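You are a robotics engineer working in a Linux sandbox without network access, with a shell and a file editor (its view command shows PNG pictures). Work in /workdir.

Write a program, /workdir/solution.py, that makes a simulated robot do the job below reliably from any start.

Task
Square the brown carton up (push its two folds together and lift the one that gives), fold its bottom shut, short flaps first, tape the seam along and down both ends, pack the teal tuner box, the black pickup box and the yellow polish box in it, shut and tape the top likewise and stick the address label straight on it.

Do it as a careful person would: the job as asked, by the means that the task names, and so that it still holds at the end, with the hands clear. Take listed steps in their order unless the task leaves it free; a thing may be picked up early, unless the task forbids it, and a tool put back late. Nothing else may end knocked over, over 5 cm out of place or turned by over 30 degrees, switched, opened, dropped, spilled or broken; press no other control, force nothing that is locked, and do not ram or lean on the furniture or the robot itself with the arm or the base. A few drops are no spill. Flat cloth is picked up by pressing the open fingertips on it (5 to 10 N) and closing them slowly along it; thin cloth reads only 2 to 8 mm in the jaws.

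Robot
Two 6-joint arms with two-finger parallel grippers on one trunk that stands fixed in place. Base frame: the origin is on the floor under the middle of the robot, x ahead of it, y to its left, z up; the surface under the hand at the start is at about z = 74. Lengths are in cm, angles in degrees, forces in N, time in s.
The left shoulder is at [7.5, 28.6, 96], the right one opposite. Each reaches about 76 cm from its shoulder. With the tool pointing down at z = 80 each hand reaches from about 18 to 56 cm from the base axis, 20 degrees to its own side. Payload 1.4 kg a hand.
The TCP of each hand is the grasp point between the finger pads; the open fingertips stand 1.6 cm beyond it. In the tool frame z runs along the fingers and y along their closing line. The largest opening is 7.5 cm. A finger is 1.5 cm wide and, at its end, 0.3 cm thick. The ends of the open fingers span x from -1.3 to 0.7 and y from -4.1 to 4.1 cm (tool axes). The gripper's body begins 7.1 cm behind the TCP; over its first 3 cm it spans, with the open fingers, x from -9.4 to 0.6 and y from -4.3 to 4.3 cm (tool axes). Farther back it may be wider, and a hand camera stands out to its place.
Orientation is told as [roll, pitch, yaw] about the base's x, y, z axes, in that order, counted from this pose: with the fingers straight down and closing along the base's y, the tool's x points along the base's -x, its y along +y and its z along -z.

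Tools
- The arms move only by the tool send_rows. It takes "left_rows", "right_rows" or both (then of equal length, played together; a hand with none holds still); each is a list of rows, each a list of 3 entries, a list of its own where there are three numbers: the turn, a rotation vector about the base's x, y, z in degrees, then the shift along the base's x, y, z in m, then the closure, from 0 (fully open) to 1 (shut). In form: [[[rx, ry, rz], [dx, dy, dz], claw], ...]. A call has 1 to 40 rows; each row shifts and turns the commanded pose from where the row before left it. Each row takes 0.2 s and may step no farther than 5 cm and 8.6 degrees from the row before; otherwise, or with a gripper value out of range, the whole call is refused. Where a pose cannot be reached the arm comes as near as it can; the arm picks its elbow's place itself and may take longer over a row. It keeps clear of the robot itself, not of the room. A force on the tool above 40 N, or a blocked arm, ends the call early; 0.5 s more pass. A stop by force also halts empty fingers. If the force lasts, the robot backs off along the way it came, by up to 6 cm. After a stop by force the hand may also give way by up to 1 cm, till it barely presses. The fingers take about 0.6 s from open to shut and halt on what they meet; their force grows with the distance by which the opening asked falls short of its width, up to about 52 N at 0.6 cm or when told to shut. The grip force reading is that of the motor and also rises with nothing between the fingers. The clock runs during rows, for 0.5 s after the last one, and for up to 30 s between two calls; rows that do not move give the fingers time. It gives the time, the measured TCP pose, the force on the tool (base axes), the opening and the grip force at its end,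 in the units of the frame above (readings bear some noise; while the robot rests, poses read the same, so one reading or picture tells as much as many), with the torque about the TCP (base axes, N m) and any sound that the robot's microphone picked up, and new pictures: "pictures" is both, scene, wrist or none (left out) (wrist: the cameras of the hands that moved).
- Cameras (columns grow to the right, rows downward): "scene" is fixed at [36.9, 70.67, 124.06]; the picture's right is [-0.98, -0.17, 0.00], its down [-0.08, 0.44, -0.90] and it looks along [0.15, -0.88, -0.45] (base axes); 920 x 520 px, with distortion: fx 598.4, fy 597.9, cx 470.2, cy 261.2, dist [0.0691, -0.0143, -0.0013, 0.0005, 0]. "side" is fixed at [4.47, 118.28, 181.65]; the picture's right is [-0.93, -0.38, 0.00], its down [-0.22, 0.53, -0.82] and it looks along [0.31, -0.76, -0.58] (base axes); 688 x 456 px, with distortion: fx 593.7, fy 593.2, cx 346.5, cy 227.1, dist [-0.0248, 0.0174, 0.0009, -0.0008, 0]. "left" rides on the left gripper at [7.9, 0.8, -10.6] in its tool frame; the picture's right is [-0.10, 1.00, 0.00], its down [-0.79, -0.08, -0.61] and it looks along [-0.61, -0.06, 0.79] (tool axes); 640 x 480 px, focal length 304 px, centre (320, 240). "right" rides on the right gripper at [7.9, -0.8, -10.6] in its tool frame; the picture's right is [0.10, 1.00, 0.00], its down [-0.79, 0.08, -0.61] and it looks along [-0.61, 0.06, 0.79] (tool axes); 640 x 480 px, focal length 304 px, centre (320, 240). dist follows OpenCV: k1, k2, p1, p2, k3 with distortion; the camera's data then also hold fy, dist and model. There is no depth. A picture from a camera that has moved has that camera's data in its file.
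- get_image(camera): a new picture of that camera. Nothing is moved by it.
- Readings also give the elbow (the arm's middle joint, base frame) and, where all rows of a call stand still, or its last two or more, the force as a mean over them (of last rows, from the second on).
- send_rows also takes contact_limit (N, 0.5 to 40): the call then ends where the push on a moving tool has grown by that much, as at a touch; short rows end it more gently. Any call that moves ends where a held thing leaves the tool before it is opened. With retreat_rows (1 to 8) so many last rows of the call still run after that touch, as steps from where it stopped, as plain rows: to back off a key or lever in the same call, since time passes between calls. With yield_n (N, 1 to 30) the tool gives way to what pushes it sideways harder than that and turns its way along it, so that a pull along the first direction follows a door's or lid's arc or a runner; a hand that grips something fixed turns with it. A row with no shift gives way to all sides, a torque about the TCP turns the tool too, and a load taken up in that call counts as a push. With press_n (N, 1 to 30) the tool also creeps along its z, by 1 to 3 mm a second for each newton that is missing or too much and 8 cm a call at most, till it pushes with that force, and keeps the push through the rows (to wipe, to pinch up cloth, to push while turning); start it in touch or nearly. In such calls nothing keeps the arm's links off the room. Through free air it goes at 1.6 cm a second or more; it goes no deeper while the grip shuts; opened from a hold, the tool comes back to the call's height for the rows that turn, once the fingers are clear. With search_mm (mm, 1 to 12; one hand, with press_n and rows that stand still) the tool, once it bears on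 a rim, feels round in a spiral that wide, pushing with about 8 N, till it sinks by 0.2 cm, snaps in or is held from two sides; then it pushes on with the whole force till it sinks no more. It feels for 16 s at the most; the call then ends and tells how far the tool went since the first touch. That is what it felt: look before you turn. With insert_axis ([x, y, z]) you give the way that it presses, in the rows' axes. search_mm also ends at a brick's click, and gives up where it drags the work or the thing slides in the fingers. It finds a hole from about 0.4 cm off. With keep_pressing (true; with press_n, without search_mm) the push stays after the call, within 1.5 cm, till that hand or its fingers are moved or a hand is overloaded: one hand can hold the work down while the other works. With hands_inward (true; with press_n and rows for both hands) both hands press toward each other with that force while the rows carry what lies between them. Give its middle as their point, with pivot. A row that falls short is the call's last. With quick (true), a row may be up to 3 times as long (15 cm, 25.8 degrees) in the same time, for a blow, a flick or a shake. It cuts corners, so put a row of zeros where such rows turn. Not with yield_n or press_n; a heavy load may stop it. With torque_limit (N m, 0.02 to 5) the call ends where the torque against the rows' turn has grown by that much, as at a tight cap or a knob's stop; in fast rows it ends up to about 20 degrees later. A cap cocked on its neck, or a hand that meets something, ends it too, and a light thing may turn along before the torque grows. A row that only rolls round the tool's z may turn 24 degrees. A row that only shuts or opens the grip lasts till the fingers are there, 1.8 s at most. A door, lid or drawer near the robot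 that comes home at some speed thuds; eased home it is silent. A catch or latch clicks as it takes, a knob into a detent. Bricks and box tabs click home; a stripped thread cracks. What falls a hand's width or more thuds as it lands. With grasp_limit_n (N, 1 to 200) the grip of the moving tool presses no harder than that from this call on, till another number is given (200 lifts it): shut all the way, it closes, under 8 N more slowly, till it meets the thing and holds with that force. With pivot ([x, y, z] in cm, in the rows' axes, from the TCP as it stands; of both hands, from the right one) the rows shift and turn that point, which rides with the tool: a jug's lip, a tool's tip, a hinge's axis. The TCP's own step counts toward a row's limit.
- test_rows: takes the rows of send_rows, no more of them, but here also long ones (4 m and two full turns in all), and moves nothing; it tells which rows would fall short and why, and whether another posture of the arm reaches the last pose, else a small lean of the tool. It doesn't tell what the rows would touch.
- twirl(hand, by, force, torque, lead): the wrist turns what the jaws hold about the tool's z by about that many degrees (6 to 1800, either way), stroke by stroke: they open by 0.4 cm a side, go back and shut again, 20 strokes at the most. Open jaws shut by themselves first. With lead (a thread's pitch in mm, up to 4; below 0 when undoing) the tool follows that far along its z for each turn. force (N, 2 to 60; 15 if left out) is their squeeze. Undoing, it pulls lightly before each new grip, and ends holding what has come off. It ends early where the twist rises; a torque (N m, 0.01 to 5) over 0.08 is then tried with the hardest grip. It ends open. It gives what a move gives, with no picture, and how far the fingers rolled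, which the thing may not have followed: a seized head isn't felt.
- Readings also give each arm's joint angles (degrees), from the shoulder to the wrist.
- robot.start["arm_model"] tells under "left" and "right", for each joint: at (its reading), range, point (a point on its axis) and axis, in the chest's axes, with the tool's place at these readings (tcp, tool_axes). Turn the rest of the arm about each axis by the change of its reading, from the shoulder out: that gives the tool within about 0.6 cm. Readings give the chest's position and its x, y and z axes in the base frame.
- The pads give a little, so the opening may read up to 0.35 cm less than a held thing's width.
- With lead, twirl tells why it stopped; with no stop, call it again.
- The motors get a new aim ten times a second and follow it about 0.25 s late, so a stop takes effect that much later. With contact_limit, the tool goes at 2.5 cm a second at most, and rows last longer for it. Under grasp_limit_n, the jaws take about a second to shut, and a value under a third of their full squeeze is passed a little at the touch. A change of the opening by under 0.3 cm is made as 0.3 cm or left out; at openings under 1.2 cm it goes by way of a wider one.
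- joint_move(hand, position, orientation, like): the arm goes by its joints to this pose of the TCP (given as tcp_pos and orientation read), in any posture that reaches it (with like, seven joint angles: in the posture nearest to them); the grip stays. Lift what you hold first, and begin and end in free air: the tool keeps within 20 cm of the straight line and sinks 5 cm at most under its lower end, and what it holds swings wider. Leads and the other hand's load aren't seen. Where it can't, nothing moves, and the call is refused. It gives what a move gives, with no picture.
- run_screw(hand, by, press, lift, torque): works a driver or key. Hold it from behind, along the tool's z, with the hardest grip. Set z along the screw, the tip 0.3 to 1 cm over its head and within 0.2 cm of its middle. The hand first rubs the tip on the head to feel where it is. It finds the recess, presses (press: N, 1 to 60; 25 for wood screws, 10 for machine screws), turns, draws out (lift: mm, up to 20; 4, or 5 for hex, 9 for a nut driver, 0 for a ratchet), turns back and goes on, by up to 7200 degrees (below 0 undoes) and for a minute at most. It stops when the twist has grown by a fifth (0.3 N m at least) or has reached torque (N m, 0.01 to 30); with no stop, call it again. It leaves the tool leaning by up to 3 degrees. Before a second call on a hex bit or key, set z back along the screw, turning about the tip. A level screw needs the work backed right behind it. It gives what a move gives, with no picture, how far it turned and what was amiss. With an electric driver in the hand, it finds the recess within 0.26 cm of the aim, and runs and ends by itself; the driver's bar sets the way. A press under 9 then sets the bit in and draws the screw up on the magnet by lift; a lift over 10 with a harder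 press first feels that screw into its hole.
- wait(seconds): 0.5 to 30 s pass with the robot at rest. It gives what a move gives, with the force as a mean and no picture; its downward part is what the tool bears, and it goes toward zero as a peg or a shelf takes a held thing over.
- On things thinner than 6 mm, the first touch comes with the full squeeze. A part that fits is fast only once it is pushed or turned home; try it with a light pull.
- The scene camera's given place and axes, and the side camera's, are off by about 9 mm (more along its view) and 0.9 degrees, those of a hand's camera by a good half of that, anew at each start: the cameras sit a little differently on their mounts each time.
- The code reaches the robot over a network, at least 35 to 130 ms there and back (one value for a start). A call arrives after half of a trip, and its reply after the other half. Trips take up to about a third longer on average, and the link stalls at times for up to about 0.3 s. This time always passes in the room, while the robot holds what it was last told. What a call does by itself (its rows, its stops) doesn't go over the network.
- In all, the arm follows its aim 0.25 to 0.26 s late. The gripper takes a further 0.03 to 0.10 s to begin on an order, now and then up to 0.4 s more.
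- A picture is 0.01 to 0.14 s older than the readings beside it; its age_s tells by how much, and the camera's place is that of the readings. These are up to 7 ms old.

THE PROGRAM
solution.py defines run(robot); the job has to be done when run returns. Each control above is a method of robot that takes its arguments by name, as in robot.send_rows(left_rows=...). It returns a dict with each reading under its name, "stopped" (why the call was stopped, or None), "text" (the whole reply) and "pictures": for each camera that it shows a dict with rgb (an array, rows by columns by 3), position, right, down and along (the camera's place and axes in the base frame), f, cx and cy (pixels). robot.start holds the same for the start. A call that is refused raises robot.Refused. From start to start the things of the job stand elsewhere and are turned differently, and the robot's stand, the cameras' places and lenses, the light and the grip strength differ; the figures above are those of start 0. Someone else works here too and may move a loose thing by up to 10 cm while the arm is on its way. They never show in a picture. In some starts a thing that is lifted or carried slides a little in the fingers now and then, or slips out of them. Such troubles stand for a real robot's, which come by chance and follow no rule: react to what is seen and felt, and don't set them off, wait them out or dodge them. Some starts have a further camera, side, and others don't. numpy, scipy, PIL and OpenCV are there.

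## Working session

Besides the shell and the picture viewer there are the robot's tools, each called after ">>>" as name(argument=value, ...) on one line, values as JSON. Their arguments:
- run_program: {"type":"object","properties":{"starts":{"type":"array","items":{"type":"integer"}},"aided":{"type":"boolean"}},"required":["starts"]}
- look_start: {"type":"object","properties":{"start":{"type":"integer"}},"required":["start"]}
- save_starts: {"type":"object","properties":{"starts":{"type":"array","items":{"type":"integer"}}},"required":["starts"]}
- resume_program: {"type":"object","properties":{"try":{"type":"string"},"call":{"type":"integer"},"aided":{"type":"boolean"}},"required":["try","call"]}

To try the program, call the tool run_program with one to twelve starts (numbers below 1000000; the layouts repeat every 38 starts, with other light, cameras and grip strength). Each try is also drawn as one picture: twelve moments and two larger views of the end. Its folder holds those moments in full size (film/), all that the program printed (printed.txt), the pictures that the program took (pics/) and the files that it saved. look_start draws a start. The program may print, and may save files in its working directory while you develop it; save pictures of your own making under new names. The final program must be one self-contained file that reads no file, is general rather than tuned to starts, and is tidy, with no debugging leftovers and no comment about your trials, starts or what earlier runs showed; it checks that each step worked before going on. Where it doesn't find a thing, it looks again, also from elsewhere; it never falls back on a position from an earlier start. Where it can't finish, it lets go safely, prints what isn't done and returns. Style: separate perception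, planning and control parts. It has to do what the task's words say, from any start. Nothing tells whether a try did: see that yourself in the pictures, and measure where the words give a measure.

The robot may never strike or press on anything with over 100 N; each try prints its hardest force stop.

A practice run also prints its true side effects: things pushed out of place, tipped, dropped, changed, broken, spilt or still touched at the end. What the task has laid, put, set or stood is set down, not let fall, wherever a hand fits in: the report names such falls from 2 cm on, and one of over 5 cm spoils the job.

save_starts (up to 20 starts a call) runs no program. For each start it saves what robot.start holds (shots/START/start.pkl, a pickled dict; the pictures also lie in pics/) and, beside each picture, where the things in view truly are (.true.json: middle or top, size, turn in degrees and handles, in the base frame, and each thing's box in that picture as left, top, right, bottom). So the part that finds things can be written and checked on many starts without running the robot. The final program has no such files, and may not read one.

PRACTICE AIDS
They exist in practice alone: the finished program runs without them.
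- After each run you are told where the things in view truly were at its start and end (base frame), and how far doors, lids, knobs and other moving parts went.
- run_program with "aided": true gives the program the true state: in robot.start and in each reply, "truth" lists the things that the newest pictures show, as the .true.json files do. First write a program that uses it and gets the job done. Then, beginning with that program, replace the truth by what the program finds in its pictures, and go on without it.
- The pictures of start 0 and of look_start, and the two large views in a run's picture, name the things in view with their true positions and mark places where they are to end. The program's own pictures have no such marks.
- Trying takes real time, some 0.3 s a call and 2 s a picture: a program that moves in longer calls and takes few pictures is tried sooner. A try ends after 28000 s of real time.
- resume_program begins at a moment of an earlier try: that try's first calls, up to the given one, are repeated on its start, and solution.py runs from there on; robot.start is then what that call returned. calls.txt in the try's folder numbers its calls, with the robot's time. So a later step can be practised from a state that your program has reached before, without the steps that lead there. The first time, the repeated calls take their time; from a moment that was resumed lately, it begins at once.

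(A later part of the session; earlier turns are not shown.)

View /workdir/pics/m_side0.png

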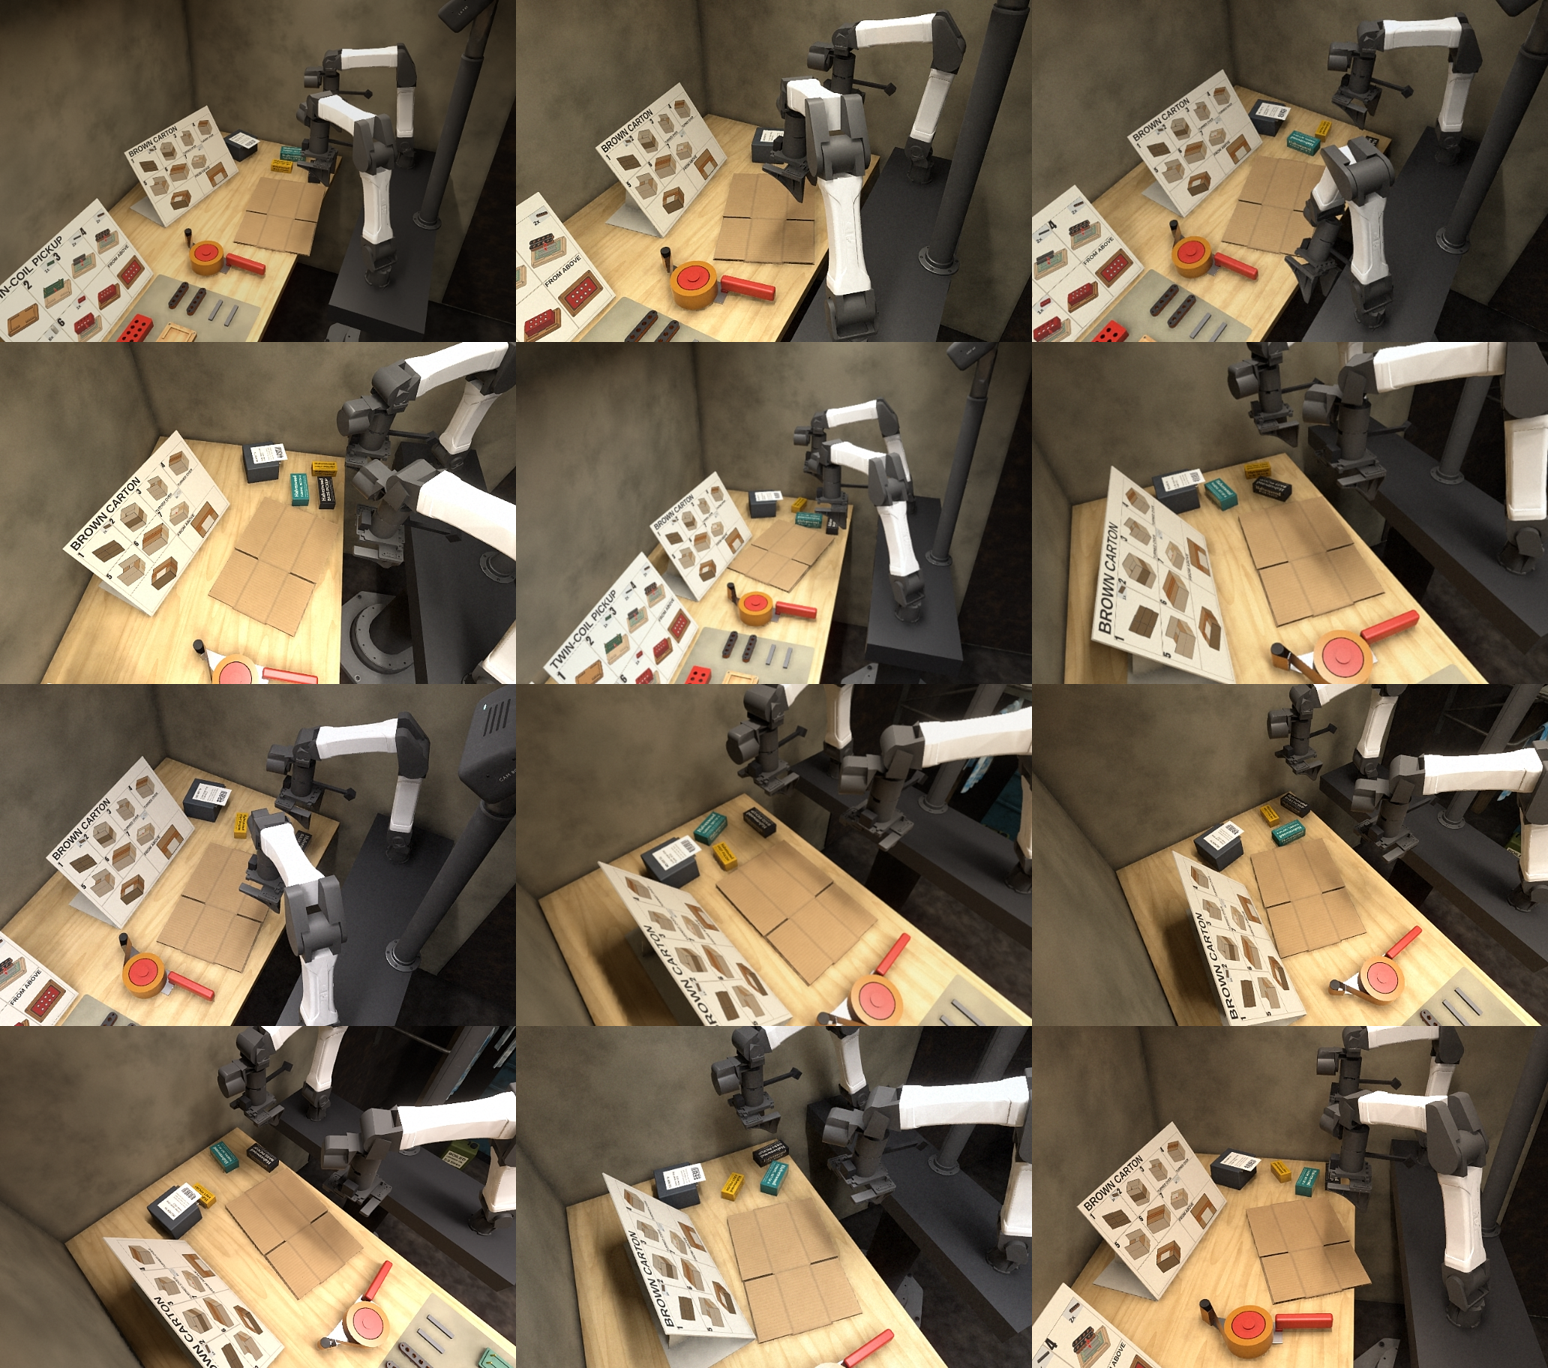

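```bash
cd /workdir; cat > tools_summary.py <<'E'
import pickle, json, glob
import numpy as np
for i in range(38):
    s=pickle.load(open(f'shots/{i}/start.pkl','rb'))
    th={}
    for f in glob.glob(f'shots/{i}/pics/*.true.json'):
        for t in json.load(open(f))['things']: th[t['name']]=t
    def d(n):
        t=th.get(n)
        if not t: return 'none'
        return f"{t['centre'][0]:.0f},{t['centre'][1]:.0f},{t['yaw']:.0f}"
    print(i,len(s['pictures']), 'L',np.round(s['left_tcp_pos']),'R',np.round(s['right_tcp_pos']),'sc',np.round(s['pictures']['scene']['position']),end=' ')
    print('C',d('brown carton'),'|T',d('teal tuner box'),'|B',d('black pickup box'),'|Y',d('yellow polish box'),'|Lb',d('address label'),'|G',d('red tape gun'))
    if i in (1,3):
        for n in ('red tape gun','label feeder','address label'):
            if n in th: print(th[n])
E
python3 tools_summary.py
```

```text
0 4 L [ 26.   7. 101.] R [ 31. -25. 101.] sc [ 37.  71. 124.] C 43,9,-83 |T 52,-35,-167 |B 40,-27,102 |Y 54,-25,-172 |Lb 73,-30,-108 |G none
1 4 L [27.  0. 96.] R [ 27. -29.  99.] sc [ 68.  57. 128.] C 40,-2,-67 |T 43,-36,-71 |B 30,-33,-91 |Y 31,-45,21 |Lb 55,-39,-70 |G 42,22,10
{'name': 'red tape gun', 'centre': [42.0, 22.4, 76.9], 'size': [30.7, 12.5, 5.8], 'yaw': 10.0, 'tilt': 0, 'foot_top_z': [74.0, 79.8], 'handles': [[33.1, 19.1, 76.9]], 'box': [455, 68, 572, 285]}
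{'name': 'address label', 'centre': [54.8, -39.2, 81.5], 'size': [7.6, 11.4, 0.0], 'yaw': -70.0, 'tilt': 0, 'foot_top_z': [81.4, 81.6], 'box': [2, 316, 95, 367]}
2 4 L [22. 28. 81.] R [ 29. -17. 102.] sc [ 11. -12. 213.] C 45,11,-72 |T 54,-24,1 |B 32,-32,95 |Y 51,-34,101 |Lb 70,-28,-77 |G 52,34,5
3 4 L [27.  6. 96.] R [ 29. -16.  99.] sc [ 34. 105. 136.] C 54,9,-106 |T 48,-25,-80 |B 39,-25,-81 |Y 40,-36,-173 |Lb 60,-34,-70 |G none
{'name': 'label feeder', 'centre': [62.4, -33.6, 77.7], 'size': [12.0, 11.8, 7.5], 'yaw': -70.0, 'tilt': 0, 'foot_top_z': [74.0, 81.5], 'box': [59, 311, 129, 371]}
{'name': 'address label', 'centre': [59.9, -34.5, 81.5], 'size': [7.6, 11.4, 0.0], 'yaw': -70.0, 'tilt': 0, 'foot_top_z': [81.4, 81.6], 'box': [48, 342, 90, 367]}
4 4 L [27.  1. 98.] R [ 38. -30.  96.] sc [  0. 103. 126.] C 52,2,-107 |T 44,-28,5 |B 34,-28,-87 |Y 51,-40,-103 |Lb 64,-35,-68 |G none
5 4 L [27.  4. 96.] R [ 32. -23.  96.] sc [ -2.  93. 133.] C 40,6,-96 |T 52,-32,102 |B 36,-28,-53 |Y 37,-40,-12 |Lb 61,-37,-90 |G none
6 4 L [27.  4. 96.] R [ 31. -24.  96.] sc [ 55.   1. 179.] C 46,10,-83 |T 44,-24,-79 |B 35,-26,91 |Y 56,-26,113 |Lb 69,-29,-78 |G 50,31,2
7 4 L [27.  1. 96.] R [ 34. -28.  96.] sc [ 17.  54. 126.] C 46,0,-90 |T 48,-45,-158 |B 34,-37,-90 |Y 52,-32,82 |Lb 64,-38,-90 |G 49,22,5
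8 4 L [27. -0. 96.] R [ 27. -38.  96.] sc [ 24.  94. 142.] C 50,-4,-108 |T 38,-33,-3 |B 27,-44,103 |Y 39,-45,85 |Lb 59,-41,-77 |G 44,21,3
9 4 L [27.  1. 96.] R [ 26. -35.  96.] sc [ 12. -42. 173.] C none |T 37,-45,-98 |B 27,-35,-87 |Y 53,-37,-84 |Lb 61,-37,-86 |G 44,23,7
10 4 L [27.  4. 96.] R [ 37. -29.  96.] sc [ -3.  68. 107.] C 48,10,-100 |T 38,-25,43 |B 34,-36,8 |Y 51,-28,44 |Lb 64,-33,-96 |G none
11 4 L [27.  4. 96.] R [ 29. -27. 100.] sc [ 70.   1. 175.] C 39,8,-68 |T 43,-28,80 |B 35,-33,93 |Y 53,-34,-57 |Lb 66,-29,-107 |G 48,31,8
12 4 L [27. -1. 98.] R [ 28. -28. 101.] sc [  7.  54. 116.] C 45,-0,-87 |T 58,-47,-178 |B 42,-40,118 |Y 58,-35,-145 |Lb 70,-43,-78 |G 52,22,3
13 4 L [32. 11. 96.] R [ 34. -21.  96.] sc [  9.  66. 119.] C 49,13,-100 |T 47,-23,-95 |B 38,-27,-99 |Y 48,-35,-10 |Lb 64,-28,-100 |G none
14 4 L [32. 10. 98.] R [ 35. -19.  96.] sc [ -5.  70. 106.] C 48,11,-115 |T 44,-26,-91 |B 34,-26,-97 |Y 53,-26,72 |Lb 63,-31,-107 |G none
15 4 L [ 26.   8. 101.] R [ 30. -15. 102.] sc [  1.  71. 106.] C 46,10,-90 |T 43,-27,-90 |B 32,-25,-70 |Y 50,-25,83 |Lb 64,-28,-90 |G 49,32,5
16 4 L [27. -0. 96.] R [ 28. -27.  99.] sc [ 23.  65. 120.] C 46,4,-88 |T 38,-32,-91 |B 30,-34,-82 |Y 47,-32,19 |Lb 60,-33,-85 |G 44,27,-2
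17 4 L [ 27.   6. 100.] R [ 34. -19.  96.] sc [ 80.  64. 117.] C 45,9,-93 |T 42,-26,-96 |B 33,-27,-94 |Y 51,-24,71 |Lb 63,-32,-121 |G none
18 4 L [27.  4. 96.] R [ 31. -24.  99.] sc [ -1.  64. 122.] C 44,9,-72 |T 43,-27,-94 |B 35,-26,-84 |Y 54,-28,-88 |Lb 64,-30,-65 |G none
19 4 L [33.  8. 96.] R [ 34. -25.  99.] sc [ 19. 110. 122.] C 51,11,-106 |T 55,-36,139 |B 37,-36,-158 |Y 45,-22,125 |Lb 68,-29,-100 |G none
20 4 L [ 27.   6. 100.] R [ 32. -23.  96.] sc [ -6.  61. 106.] C 46,11,-95 |T 48,-23,132 |B 36,-27,-86 |Y 48,-36,148 |Lb 65,-28,-115 |G none
21 4 L [27.  0. 98.] R [ 32. -38.  96.] sc [ 28. -22. 183.] C 28,3,-83 |T 37,-34,84 |B 22,-34,-83 |Y 45,-28,-83 |Lb 56,-41,-64 |G none
22 4 L [27.  2. 96.] R [ 34. -20.  96.] sc [ 32.  72. 117.] C 46,10,-90 |T 43,-27,-90 |B 32,-32,77 |Y 52,-36,14 |Lb 64,-28,-90 |G none
23 4 L [27.  5. 96.] R [ 30. -15. 101.] sc [  1.  72. 107.] C 49,13,-108 |T 45,-25,99 |B 36,-30,101 |Y 56,-27,70 |Lb 66,-30,-68 |G none
24 4 L [27.  4. 96.] R [ 34. -21.  96.] sc [ -8. 103. 113.] C 42,11,-88 |T 42,-24,-90 |B 33,-33,-76 |Y 52,-18,-177 |Lb 58,-34,-96 |G none
25 4 L [27.  7. 98.] R [ 30. -25. 102.] sc [ 23.  68. 123.] C 42,10,-90 |T 38,-27,-90 |B 28,-36,125 |Y 49,-30,178 |Lb 58,-28,-90 |G none
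26 4 L [27.  4. 96.] R [ 33. -29.  96.] sc [ 23.  69. 123.] C 49,8,-89 |T 41,-24,-85 |B 29,-30,-84 |Y 44,-38,173 |Lb 58,-31,-71 |G none
27 4 L [27.  4. 96.] R [ 35. -27.  96.] sc [-10. 101. 112.] C 46,12,-91 |T 46,-24,-15 |B 34,-34,-110 |Y 50,-35,4 |Lb 64,-34,-93 |G none
28 4 L [27.  3. 98.] R [ 33. -34. 100.] sc [ 72.  56. 120.] C 38,4,-93 |T 35,-41,163 |B 32,-29,-92 |Y 46,-32,-86 |Lb 55,-33,-88 |G 36,26,4
29 4 L [27.  2. 96.] R [ 37. -30.  96.] sc [ 40.  71. 112.] C 46,4,-54 |T 54,-43,-165 |B 39,-39,120 |Y 54,-32,-4 |Lb 68,-38,-109 |G none
30 4 L [27.  4. 98.] R [ 31. -29. 100.] sc [ 72.   5. 172.] C 42,7,-70 |T 55,-28,-84 |B 38,-26,-36 |Y 38,-39,-156 |Lb 67,-32,-77 |G 47,33,0
31 4 L [27.  5. 96.] R [ 29. -26.  96.] sc [ 17.  63. 126.] C 48,6,-74 |T 48,-34,76 |B 38,-33,69 |Y 60,-26,-111 |Lb 70,-37,-99 |G 52,29,-2
32 4 L [27.  5. 96.] R [ 33. -22.  99.] sc [  4. 106. 118.] C 52,9,-107 |T 43,-24,-111 |B 34,-33,81 |Y 46,-34,-178 |Lb 65,-32,-74 |G none
33 4 L [27.  4. 96.] R [ 38. -25.  96.] sc [ 26.  80. 105.] C 37,15,-91 |T 41,-34,102 |B 30,-26,-63 |Y 35,-15,-174 |Lb 61,-32,-103 |G none
34 4 L [27.  1. 98.] R [ 31. -34.  96.] sc [ 63.  60. 125.] C 27,8,-87 |T 43,-27,110 |B 25,-27,-125 |Y 41,-38,-159 |Lb 54,-33,-87 |G none
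35 4 L [27.  4. 96.] R [ 33. -22.  99.] sc [  6.  91. 137.] C 46,6,-90 |T 43,-38,83 |B 34,-32,-90 |Y 48,-27,3 |Lb 64,-33,-90 |G 49,27,5
36 4 L [27.  1. 96.] R [ 32. -23. 103.] sc [ 10.   4. 208.] C none |T 38,-34,102 |B 29,-26,-96 |Y 54,-27,62 |Lb 63,-29,-95 |G 42,32,1
37 4 L [32.  8. 96.] R [ 29. -16.  99.] sc [ 17. 102. 139.] C 54,10,-106 |T 56,-23,-33 |B 40,-24,-97 |Y 50,-35,58 |Lb 70,-30,-82 |G 51,32,-2
```

View /workdir/pics/m_scene0.png

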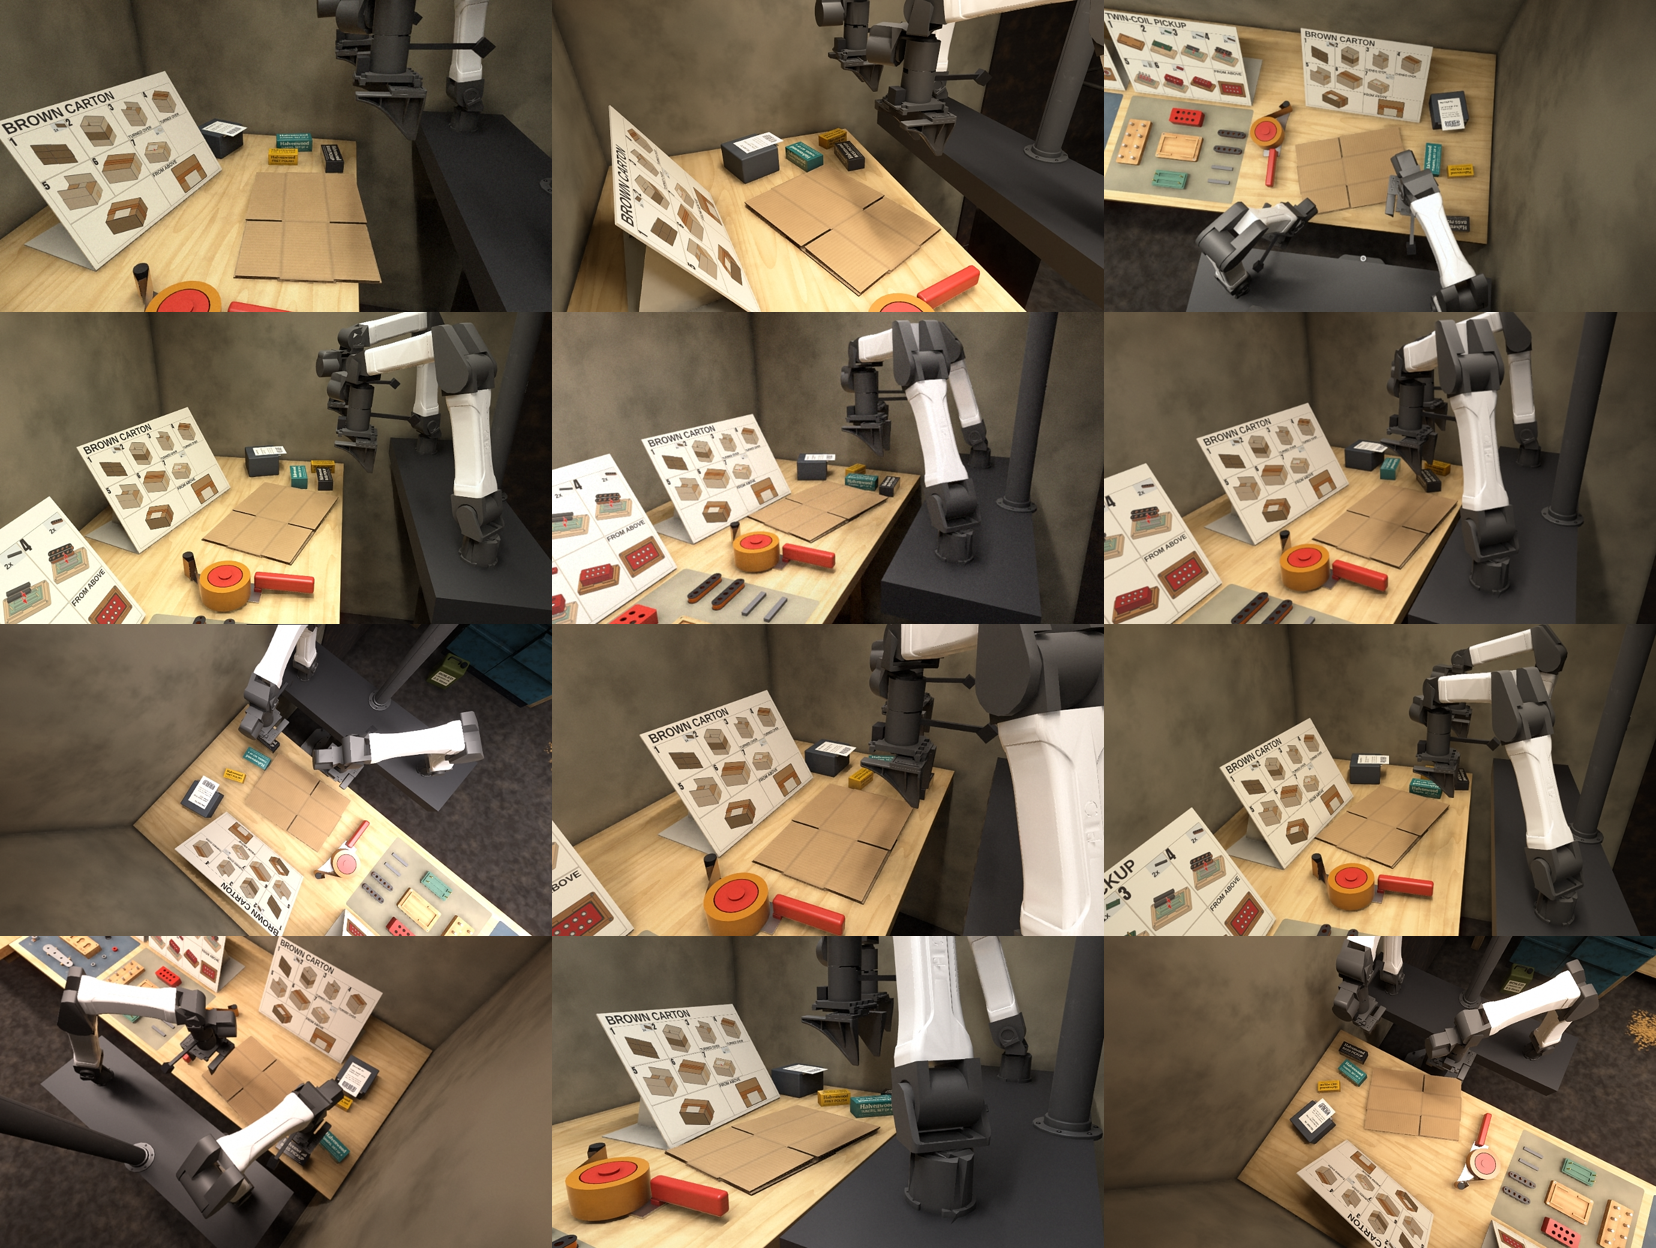

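```bash
cd /workdir
cat > solution.py <<'E'
import numpy as np, time, sys, os
from scipy.spatial.transform import Rotation as Rot
R0=np.diag([-1.,1,-1])
def ori2R(o): return Rot.from_euler('xyz',o,degrees=True).as_matrix()@R0
class Arm:
    def __init__(s,robot,h):
        s.r=robot;s.h=h;s.p=np.array(robot.start[h+'_tcp_pos']);s.R=ori2R(robot.start[h+'_orientation']);s.c=0
    def rows(s,p,o,step=3,ang=6):
        R=ori2R(o);p=np.array(p,float)
        rv=Rot.from_matrix(R@s.R.T).as_rotvec(degrees=True);d=p-s.p
        n=int(max(1,np.ceil(np.linalg.norm(d)/step),np.ceil(np.linalg.norm(rv)/ang)))
        s.p=p;s.R=R
        return [[list(rv/n),list(d/n/100),s.c] for _ in range(n)]
    def go(s,p,o,**k):
        t=time.time()
        r=s.r.send_rows(**{s.h+'_rows':s.rows(p,o)},**k)
        print(s.h,'cmd',p,o,'got',r[s.h+'_tcp_pos'],r[s.h+'_orientation'],r[s.h+'_force'],r[s.h+'_joint angles'],r['stopped'],r['t'],round(time.time()-t,2))
        return r
def run(robot):
    print([a for a in dir(robot) if not a.startswith('_')])
    L=Arm(robot,'left');R=Arm(robot,'right')
    r=L.go([35,10,100],[0,0,0],pictures='wrist')
    print(r['text'])
    print({k:v for k,v in r.items() if k not in('text','pictures')})
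    for i in range(3):
        r=L.go([35,10,100],[0,0,0])
    L.go([50,2,100],[0,-20,0],pictures='wrist')
    L.go([55,2,98],[0,-10,0],pictures='wrist')
    L.go([45,22,100],[0,20,0],pictures='wrist')
    L.go([45,22,88],[0,25,0],pictures='wrist')
    L.go([52,24,86],[0,25,0],pictures='wrist')
    L.go([50,28,86],[0,0,-70],pictures='wrist')
    L.go([50,18,86],[0,0,70],pictures='wrist')
    L.go([35,25,100],[0,0,0],pictures='wrist')
    R.go([45,-38,92],[0,0,0],pictures='wrist')
    R.go([45,-38,88],[0,-30,0],pictures='both')
    print(robot.test_rows(right_rows=[[[0,0,0],[0.4,0,0],0]]))
E
```

```text
(no output)
```

>>> run_program(starts=[1], aided=true)

```text
start 1: the program ran to its end; ended at 25 s after 15 calls; force stops 0; side effects: none; picture: runs/003_start1/film.png
truly, at the start (base frame, cm): brown carton middle [39.7, -1.7, 74.2], turned -67.0 degrees; teal tuner box middle [42.8, -36.3, 76.0], turned -71.0 degrees; brown carton inside top [35.6, -3.5, 82.3], turned -67.0 degrees; black pickup box middle [30.3, -32.9, 75.7], turned -91.0 degrees; yellow polish box middle [30.7, -45.0, 75.7], turned 21.0 degrees; address label middle [54.8, -39.2, 81.5], turned -70.0 degrees; brown carton left bottom flap middle [30.5, -2.4, 74.8], turned to 0.0 degrees (shut 90.0, open 0.0); brown carton front bottom flap middle [31.3, -5.3, 74.2], turned to 0.0 degrees (shut 90.0, open 0.0); brown carton left wall middle [38.6, 1.0, 74.8], turned to 2.0 degrees (shut 90.0, open 0.0); brown carton back bottom flap middle [37.5, -20.0, 75.1], turned to 0.0 degrees (shut 90.0, open 0.0); brown carton left top flap middle [46.6, 4.4, 74.8], turned to 0.0 degrees (shut 90.0, open 0.0); brown carton front top flap middle [48.2, 1.8, 74.2], turned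 to 0.0 degrees (shut 90.0, open 0.0); brown carton back wall middle [45.9, -16.5, 75.1], turned to 178.0 degrees (shut 90.0, open 0.0); red tape gun middle [42.0, 22.4, 76.9], turned 10.0 degrees; brown carton back top flap middle [54.4, -12.9, 75.1], turned to 0.0 degrees (shut 90.0, open 0.0); brown carton right top flap middle [55.2, -15.9, 74.5], turned to -0.0 degrees (shut 90.0, open 0.0)
truly, at the end (base frame, cm): brown carton middle [39.7, -1.7, 74.2], turned -67.0 degrees; teal tuner box middle [42.8, -36.3, 76.0], turned -71.0 degrees; brown carton inside top [35.6, -3.5, 82.3], turned -67.0 degrees; black pickup box middle [30.3, -32.9, 75.7], turned -91.0 degrees; yellow polish box middle [30.7, -45.0, 75.7], turned 21.0 degrees; address label middle [54.8, -39.2, 81.5], turned -70.0 degrees; label feeder middle [57.2, -38.3, 77.7], turned -70.0 degrees; brown carton right bottom flap middle [39.1, -22.7, 74.5], turned to -0.0 degrees (shut 90.0, open 0.0); brown carton back bottom flap middle [37.5, -20.0, 75.1], turned to 0.0 degrees (shut 90.0, open 0.0); brown carton right wall middle [47.1, -19.3, 74.5], turned to 2.0 degrees (shut 90.0, open 0.0); brown carton back wall middle [45.9, -16.5, 75.1], turned to 178.0 degrees (shut 90.0, open 0.0); brown carton right top flap middle [55.2, -15.9, 74.5], turned to -0.0 degrees (shut 90.0, open 0.0); red tape gun middle [42.0, 22.4, 76.9], turned 10.0 degrees; brown carton left wall middle [38.6, 1.0, 74.8], turned to 2.0 degrees (shut 90.0, open 0.0); brown carton left bottom flap middle [30.5, -2.4, 74.8], turned to 0.0 degrees (shut 90.0, open 0.0); brown carton back top flap middle [54.4, -12.9, 75.1], turned to 0.0 degrees (shut 90.0, open 0.0)
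truly, parts that move: brown carton left bottom flap turns from 90 (shut) to 0 (open) degrees: 0 at the start, 0 to 0 on the way, 0 at the end; brown carton front bottom flap turns from 90 (shut) to 0 (open) degrees: 0 at the start, 0 to 0 on the way, 0 at the end; brown carton left wall turns from 90 (shut) to 0 (open) degrees: 2 at the start, 2 to 2 on the way, 2 at the end; brown carton back bottom flap turns from 90 (shut) to 0 (open) degrees: 0 at the start, 0 to 0 on the way, 0 at the end; brown carton left top flap turns from 90 (shut) to 0 (open) degrees: 0 at the start, 0 to 0 on the way, 0 at the end; brown carton front top flap turns from 90 (shut) to 0 (open) degrees: 0 at the start, 0 to 0 on the way, 0 at the end; brown carton back wall turns from 90 (shut) to 0 (open) degrees: 178 at the start, 178 to 178 on the way, 178 at the end; brown carton back top flap turns from 90 (shut) to 0 (open) degrees: 0 at the start, 0 to 0 on the way, 0 at the end
0, 78.0]}, {'name': 'brown carton inside', 'top': [35.6, -3.5, 82.3], 'size': [20.8, 14.8], 'yaw': -67.0}, {'name': 'black pickup box', 'centre': [30.3, -32.9, 75.7], 'size': [11.5, 5.0, 3.5], 'yaw': -91.0, 'tilt': 0, 'foot_top_z': [74.0, 77.5]}, {'name': 'yellow polish box', 'centre': [30.7, -45.0, 75.7], 'size': [8.5, 4.0, 3.5], 'yaw': 21.0, 'tilt': 0, 'foot_top_z': [74.0, 77.5]}, {'name': 'address label', 'centre': [54.8, -39.2, 81.5], 'size': [7.6, 11.4, 0.0], 'yaw': -70.0, 'tilt': 0, 'foot_top_z': [81.4, 81.6]}, {'name': 'label feeder', 'centre': [57.2, -38.3, 77.7], 'size': [12.0, 11.8, 7.5], 'yaw': -70.0, 'tilt': 0, 'foot_top_z': [74.0, 81.5]}, {'name': 'brown carton right bottom flap', 'centre': [39.1, -22.7, 74.5], 'handles': [[35.1, -21.5, 74.4]], 'moves': 'turns', 'axis': [-0.39, 0.92, -0.03], 'pivot':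 [42.8, -21.1, 74.5], 'now': -0.0, 'shut_open': [90.0, 0.0]}, {'name': 'brown carton back bottom flap', 'centre': [37.5, -20.0, 75.1], 'handles': [[35.9, -24.6, 75.1]], 'moves': 'turns', 'axis': [0.39, -0.92, 0.0], 'pivot': [41.3, -18.5, 75.1], 'now': 0.0, 'shut_open': [90.0, 0.0]}, {'name': 'brown carton right wall', 'centre': [47.1, -19.3, 74.5], 'moves': 'turns', 'axis': [-0.92, -0.39, 0.0], 'pivot': [44.0, -11.9, 74.3], 'now': 2.0, 'shut_open': [90.0, 0.0]}, {'name': 'brown carton back wall', 'centre': [45.9, -16.5, 75.1], 'moves': 'turns', 'axis': [-0.92, -0.39, 0.0], 'pivot': [50.2, -26.6, 74.9], 'now': 178.0, 'shut_open': [90.0, 0.0]}, {'name': 'brown carton right top flap', 'centre': [55.2, -15.9, 74.5], 'handles': [[58.1, -14.6, 74.5]], 'moves': 'turns', 'axis': [0.39, -0.92, 0.03], 'pivot': [51.4, -17.4, 74.5], 'now': -0.0, 'shut_open': [90.0, 0.0]}, {'name': 'red tape gun', 'centre': [42.0, 22.4, 76.9], 'size': [30.7, 12.5, 5.8], 'yaw': 10.0, 'tilt': 0, 'foot_top_z': [74.0, 79.8], 'handles': [[33.1, 19.1, 76.9]]}, {'name': 'brown carton left wall', 'centre': [38.6, 1.0, 74.8], 'moves': 'turns', 'axis': [-0.92, -0.39, 0.0], 'pivot': [41.7, -6.3, 74.9], 'now': 2.0, 'shut_open': [90.0, 0.0]}, {'name': 'brown carton left bottom flap', 'centre': [30.5, -2.4, 74.8], 'handles': [[28.5, -6.0, 74.9]], 'moves': 'turns', 'axis': [0.39, -0.92, 0.03], 'pivot': [34.3, -0.8, 74.8], 'now': 0.0, 'shut_open': [90.0, 0.0]}, {'name': 'brown carton back top flap', 'centre': [54.4, -12.9, 75.1], 'handles': [[57.3, -11.7, 75.1]], 'moves': 'turns', 'axis': [-0.39, 0.92, 0.0], 'pivot': [50.6, -14.5, 75.1], 'now': 0.0, 'shut_open': [90.0, 0.0]}], 'pictures': {}}
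```

```bash
cd /workdir; ls runs/003_start1 runs/003_start1/*/; cut -c1-330 runs/003_start1/printed.txt | grep -v "^truth" | head -60; cat runs/003_start1/calls.txt | cut -c1-200
```

```text
runs/003_start1:
calls.txt
film
film.png
pics
printed.txt
solution.py

runs/003_start1/film/:
00_0s.png
01_5s.png
02_5s.png
03_13s.png
04_13s.png
05_18s.png
06_18s.png
07_23s.png
08_23s.png
09_25s.png
10_25s.png
11_25s.png

runs/003_start1/pics/:
000_left.json
000_left.png
000_right.json
000_right.png
000_scene.json
000_scene.png
000_side.json
000_side.png
001_left.json
001_left.png
005_left.json
005_left.png
007_left.json
007_left.png
008_left.json
008_left.png
009_left.json
009_left.png
010_left.json
010_left.png
011_left.json
011_left.png
013_left.json
013_left.png
015_left.json
015_left.png
016_right.json
016_right.png
018_right.json
018_right.png
018_scene.json
018_scene.png
['Refused', 'start']
left cmd [35, 10, 100] [0, 0, 0] got [35.16, 10.16, 100.06] [0.0, -0.2, 0.2] [-4.4, 1.8, -2.7] [30.6, 27.4, 0.0, 65.7, 86.8, 90.1, 30.8] None 1.6 1.46
t: 1.6
left_tcp_pos: [35.16, 10.16, 100.06]
left_orientation: [0.0, -0.2, 0.2]
left_force: [-4.4, 1.8, -2.7]
left_wrist_torque: [0.02, -0.04, 0.05]
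left_finger_gap: 7.49
left_gripper_force: 0.2
left_joint angles: [30.6, 27.4, 0.0, 65.7, 86.8, 90.1, 30.8]
left_elbow: [18.19, 22.81, 119.38]
right_tcp_pos: [26.59, -29.15, 98.63]
right_orientation: [0.3, -0.1, 0.3]
right_force: [-0.6, 1.3, 0.9]
right_wrist_torque: [0.0, 0.02, -0.01]
right_finger_gap: 7.49
right_gripper_force: 0.2
right_joint angles: [1.8, -4.9, 0.0, 107.8, 76.9, 89.7, 1.5]
right_elbow: [5.8, -30.02, 122.3]
left joints allow a turn about the tool's z of: [150.0, -90.0]
chest position: [0.01, 0.0, 96.0]
chest axes: [[1.0, 0.0, 0.0], [0.0, 1.0, 0.0], [0.0, 0.0, 1.0]]
{'stopped': None, 't': 1.6, 'left_tcp_pos': [35.16, 10.16, 100.06], 'left_orientation': [0.0, -0.2, 0.2], 'left_force': [-4.4, 1.8, -2.7], 'left_wrist_torque': [0.02, -0.04, 0.05], 'left_finger_gap': 7.49, 'left_gripper_force': 0.2, 'left_joint angles': [30.6, 27.4, 0.0, 65.7, 86.8, 90.1, 30.8], 'left_elbow': [18.19, 22.81, 119.
left cmd [35, 10, 100] [0, 0, 0] got [35.18, 10.17, 100.06] [0.0, -0.2, 0.2] [-3.1, 2.5, -1.2] [30.6, 27.4, 0.0, 65.7, 86.8, 90.1, 30.8] None 2.4 0.61
left cmd [35, 10, 100] [0, 0, 0] got [35.18, 10.17, 100.06] [0.0, -0.2, 0.2] [-3.6, 1.2, -0.8] [30.6, 27.4, 0.0, 65.7, 86.8, 90.1, 30.8] None 3.2 0.59
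left cmd [35, 10, 100] [0, 0, 0] got [35.18, 10.17, 100.06] [0.0, -0.2, 0.2] [-2.5, 0.9, -2.1] [30.6, 27.4, 0.0, 65.7, 86.8, 90.1, 30.8] None 3.9 0.44
left cmd [50, 2, 100] [0, -20, 0] got [42.41, 6.05, 99.93] [-0.4, -10.5, -0.2] [-3.9, 3.5, -3.4] [32.3, 42.5, 0.0, 40.5, 87.8, 95.3, 31.6] None 5.3 1.24
left cmd [55, 2, 98] [0, -10, 0] got [42.58, 6.09, 99.57] [-0.2, -10.1, 0.0] [4.4, -3.0, 1.7] [32.1, 43.1, 0.0, 40.3, 87.9, 95.2, 31.7] None 6.1 1.09
left cmd [45, 22, 100] [0, 20, 0] got [40.45, 10.47, 99.83] [-0.4, -4.3, 0.5] [-3.9, 1.4, -1.0] [27.3, 35.9, 0.0, 52.4, 87.7, 91.6, 27.7] None 7.0 1.06
left cmd [45, 22, 88] [0, 25, 0] got [40.22, 10.28, 88.03] [-0.3, 0.6, 0.3] [0.4, -1.2, 1.5] [26.8, 39.2, 0.0, 74.7, 66.5, 89.5, 27.2] None 8.4 1.33
left cmd [52, 24, 86] [0, 25, 0] got [47.43, 12.4, 85.84] [-0.2, 0.5, 0.6] [-6.5, 1.9, -1.0] [20.8, 56.6, 0.0, 48.8, 75.0, 89.6, 21.4] None 9.6 1.08
left cmd [50, 28, 86] [0, 0, -70] got [45.21, 16.35, 85.62] [-0.6, -23.9, -69.6] [4.5, -1.5, -0.3] [16.1, 28.9, 0.0, 96.6, 40.3, 70.7, -51.2] None 12.8 2.15
left cmd [50, 18, 86] [0, 0, 70] got [45.48, 6.27, 85.79] [-0.6, -24.3, 69.8] [0.5, 1.0, -0.5] [34.5, 49.9, 0.0, 60.4, 75.4, 113.7, 105.3] None 18.2 3.71
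left cmd [35, 25, 100] [0, 0, 0] got [30.57, 13.13, 99.8] [-0.6, -24.8, 0.5] [2.3, -2.9, 2.3] [37.7, -5.3, 0.0, 105.9, 59.1, 104.5, 35.5] None 21.2 2.18
right cmd [45, -38, 92] [0, 0, 0] got [44.97, -38.1, 91.93] [0.0, -0.2, -0.1] [-6.3, 2.3, -1.6] [-10.6, 39.6, 0.0, 65.0, 75.3, 89.9, -10.5] None 23.4 1.69
right cmd [45, -38, 88] [0, -30, 0] got [44.89, -38.07, 87.86] [-0.6, -29.6, 0.1] [4.7, -1.0, -0.2] [-12.9, 15.1, 0.0, 113.4, 22.5, 84.2, -11.3] None 25.1 2.1
{'stopped': None, 'text': "right hand would fall short: row 1 (row 1: the arm can't take that pose from this posture; short by 20.0 cm and 0.0 degrees; no clear posture reaches the last pose from here)", 'right hand would fall short': "row 1 (row 1: the arm can't take that pose from this posture; short by 20.0 cm and 0.0 degrees
1 1.6 s send_rows
2 2.4 s send_rows
3 3.2 s send_rows
4 3.9 s send_rows
5 5.3 s send_rows
6 6.1 s send_rows
7 7.0 s send_rows
8 8.4 s send_rows
9 9.6 s send_rows
10 12.8 s send_rows
11 18.2 s send_rows
12 21.2 s send_rows
13 23.4 s send_rows
14 25.1 s send_rows
15 25.3 s test_rows
```

```bash
cd /workdir; cat > mont.py <<'E'
#!/usr/bin/env python3
import sys
from PIL import Image, ImageDraw
# usage: mont.py out cols width files...
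out,cols,w=sys.argv[1],int(sys.argv[2]),int(sys.argv[3]); fs=sys.argv[4:]
ims=[Image.open(f).convert('RGB') for f in fs]
ims=[im.resize((w,int(im.height*w/im.width)),Image.LANCZOS) for im in ims]
h=max(im.height for im in ims); rows=(len(ims)+cols-1)//cols
M=Image.new('RGB',(w*cols,h*rows))
for k,(im,f) in enumerate(zip(ims,fs)):
    ImageDraw.Draw(im).text((4,4),f.split('/')[-1][:-4],fill=(0,255,0))
    M.paste(im,((k%cols)*w,(k//cols)*h))
M.save(out)
E
chmod +x mont.py; cd runs/003_start1/pics; ../../../mont.py /workdir/pics/m.png 3 560 005_left.png 008_left.png 010_left.png 011_left.png 013_left.png 015_left.png 016_right.png 018_right.png 018_scene.png
```

```text
(no output)
```

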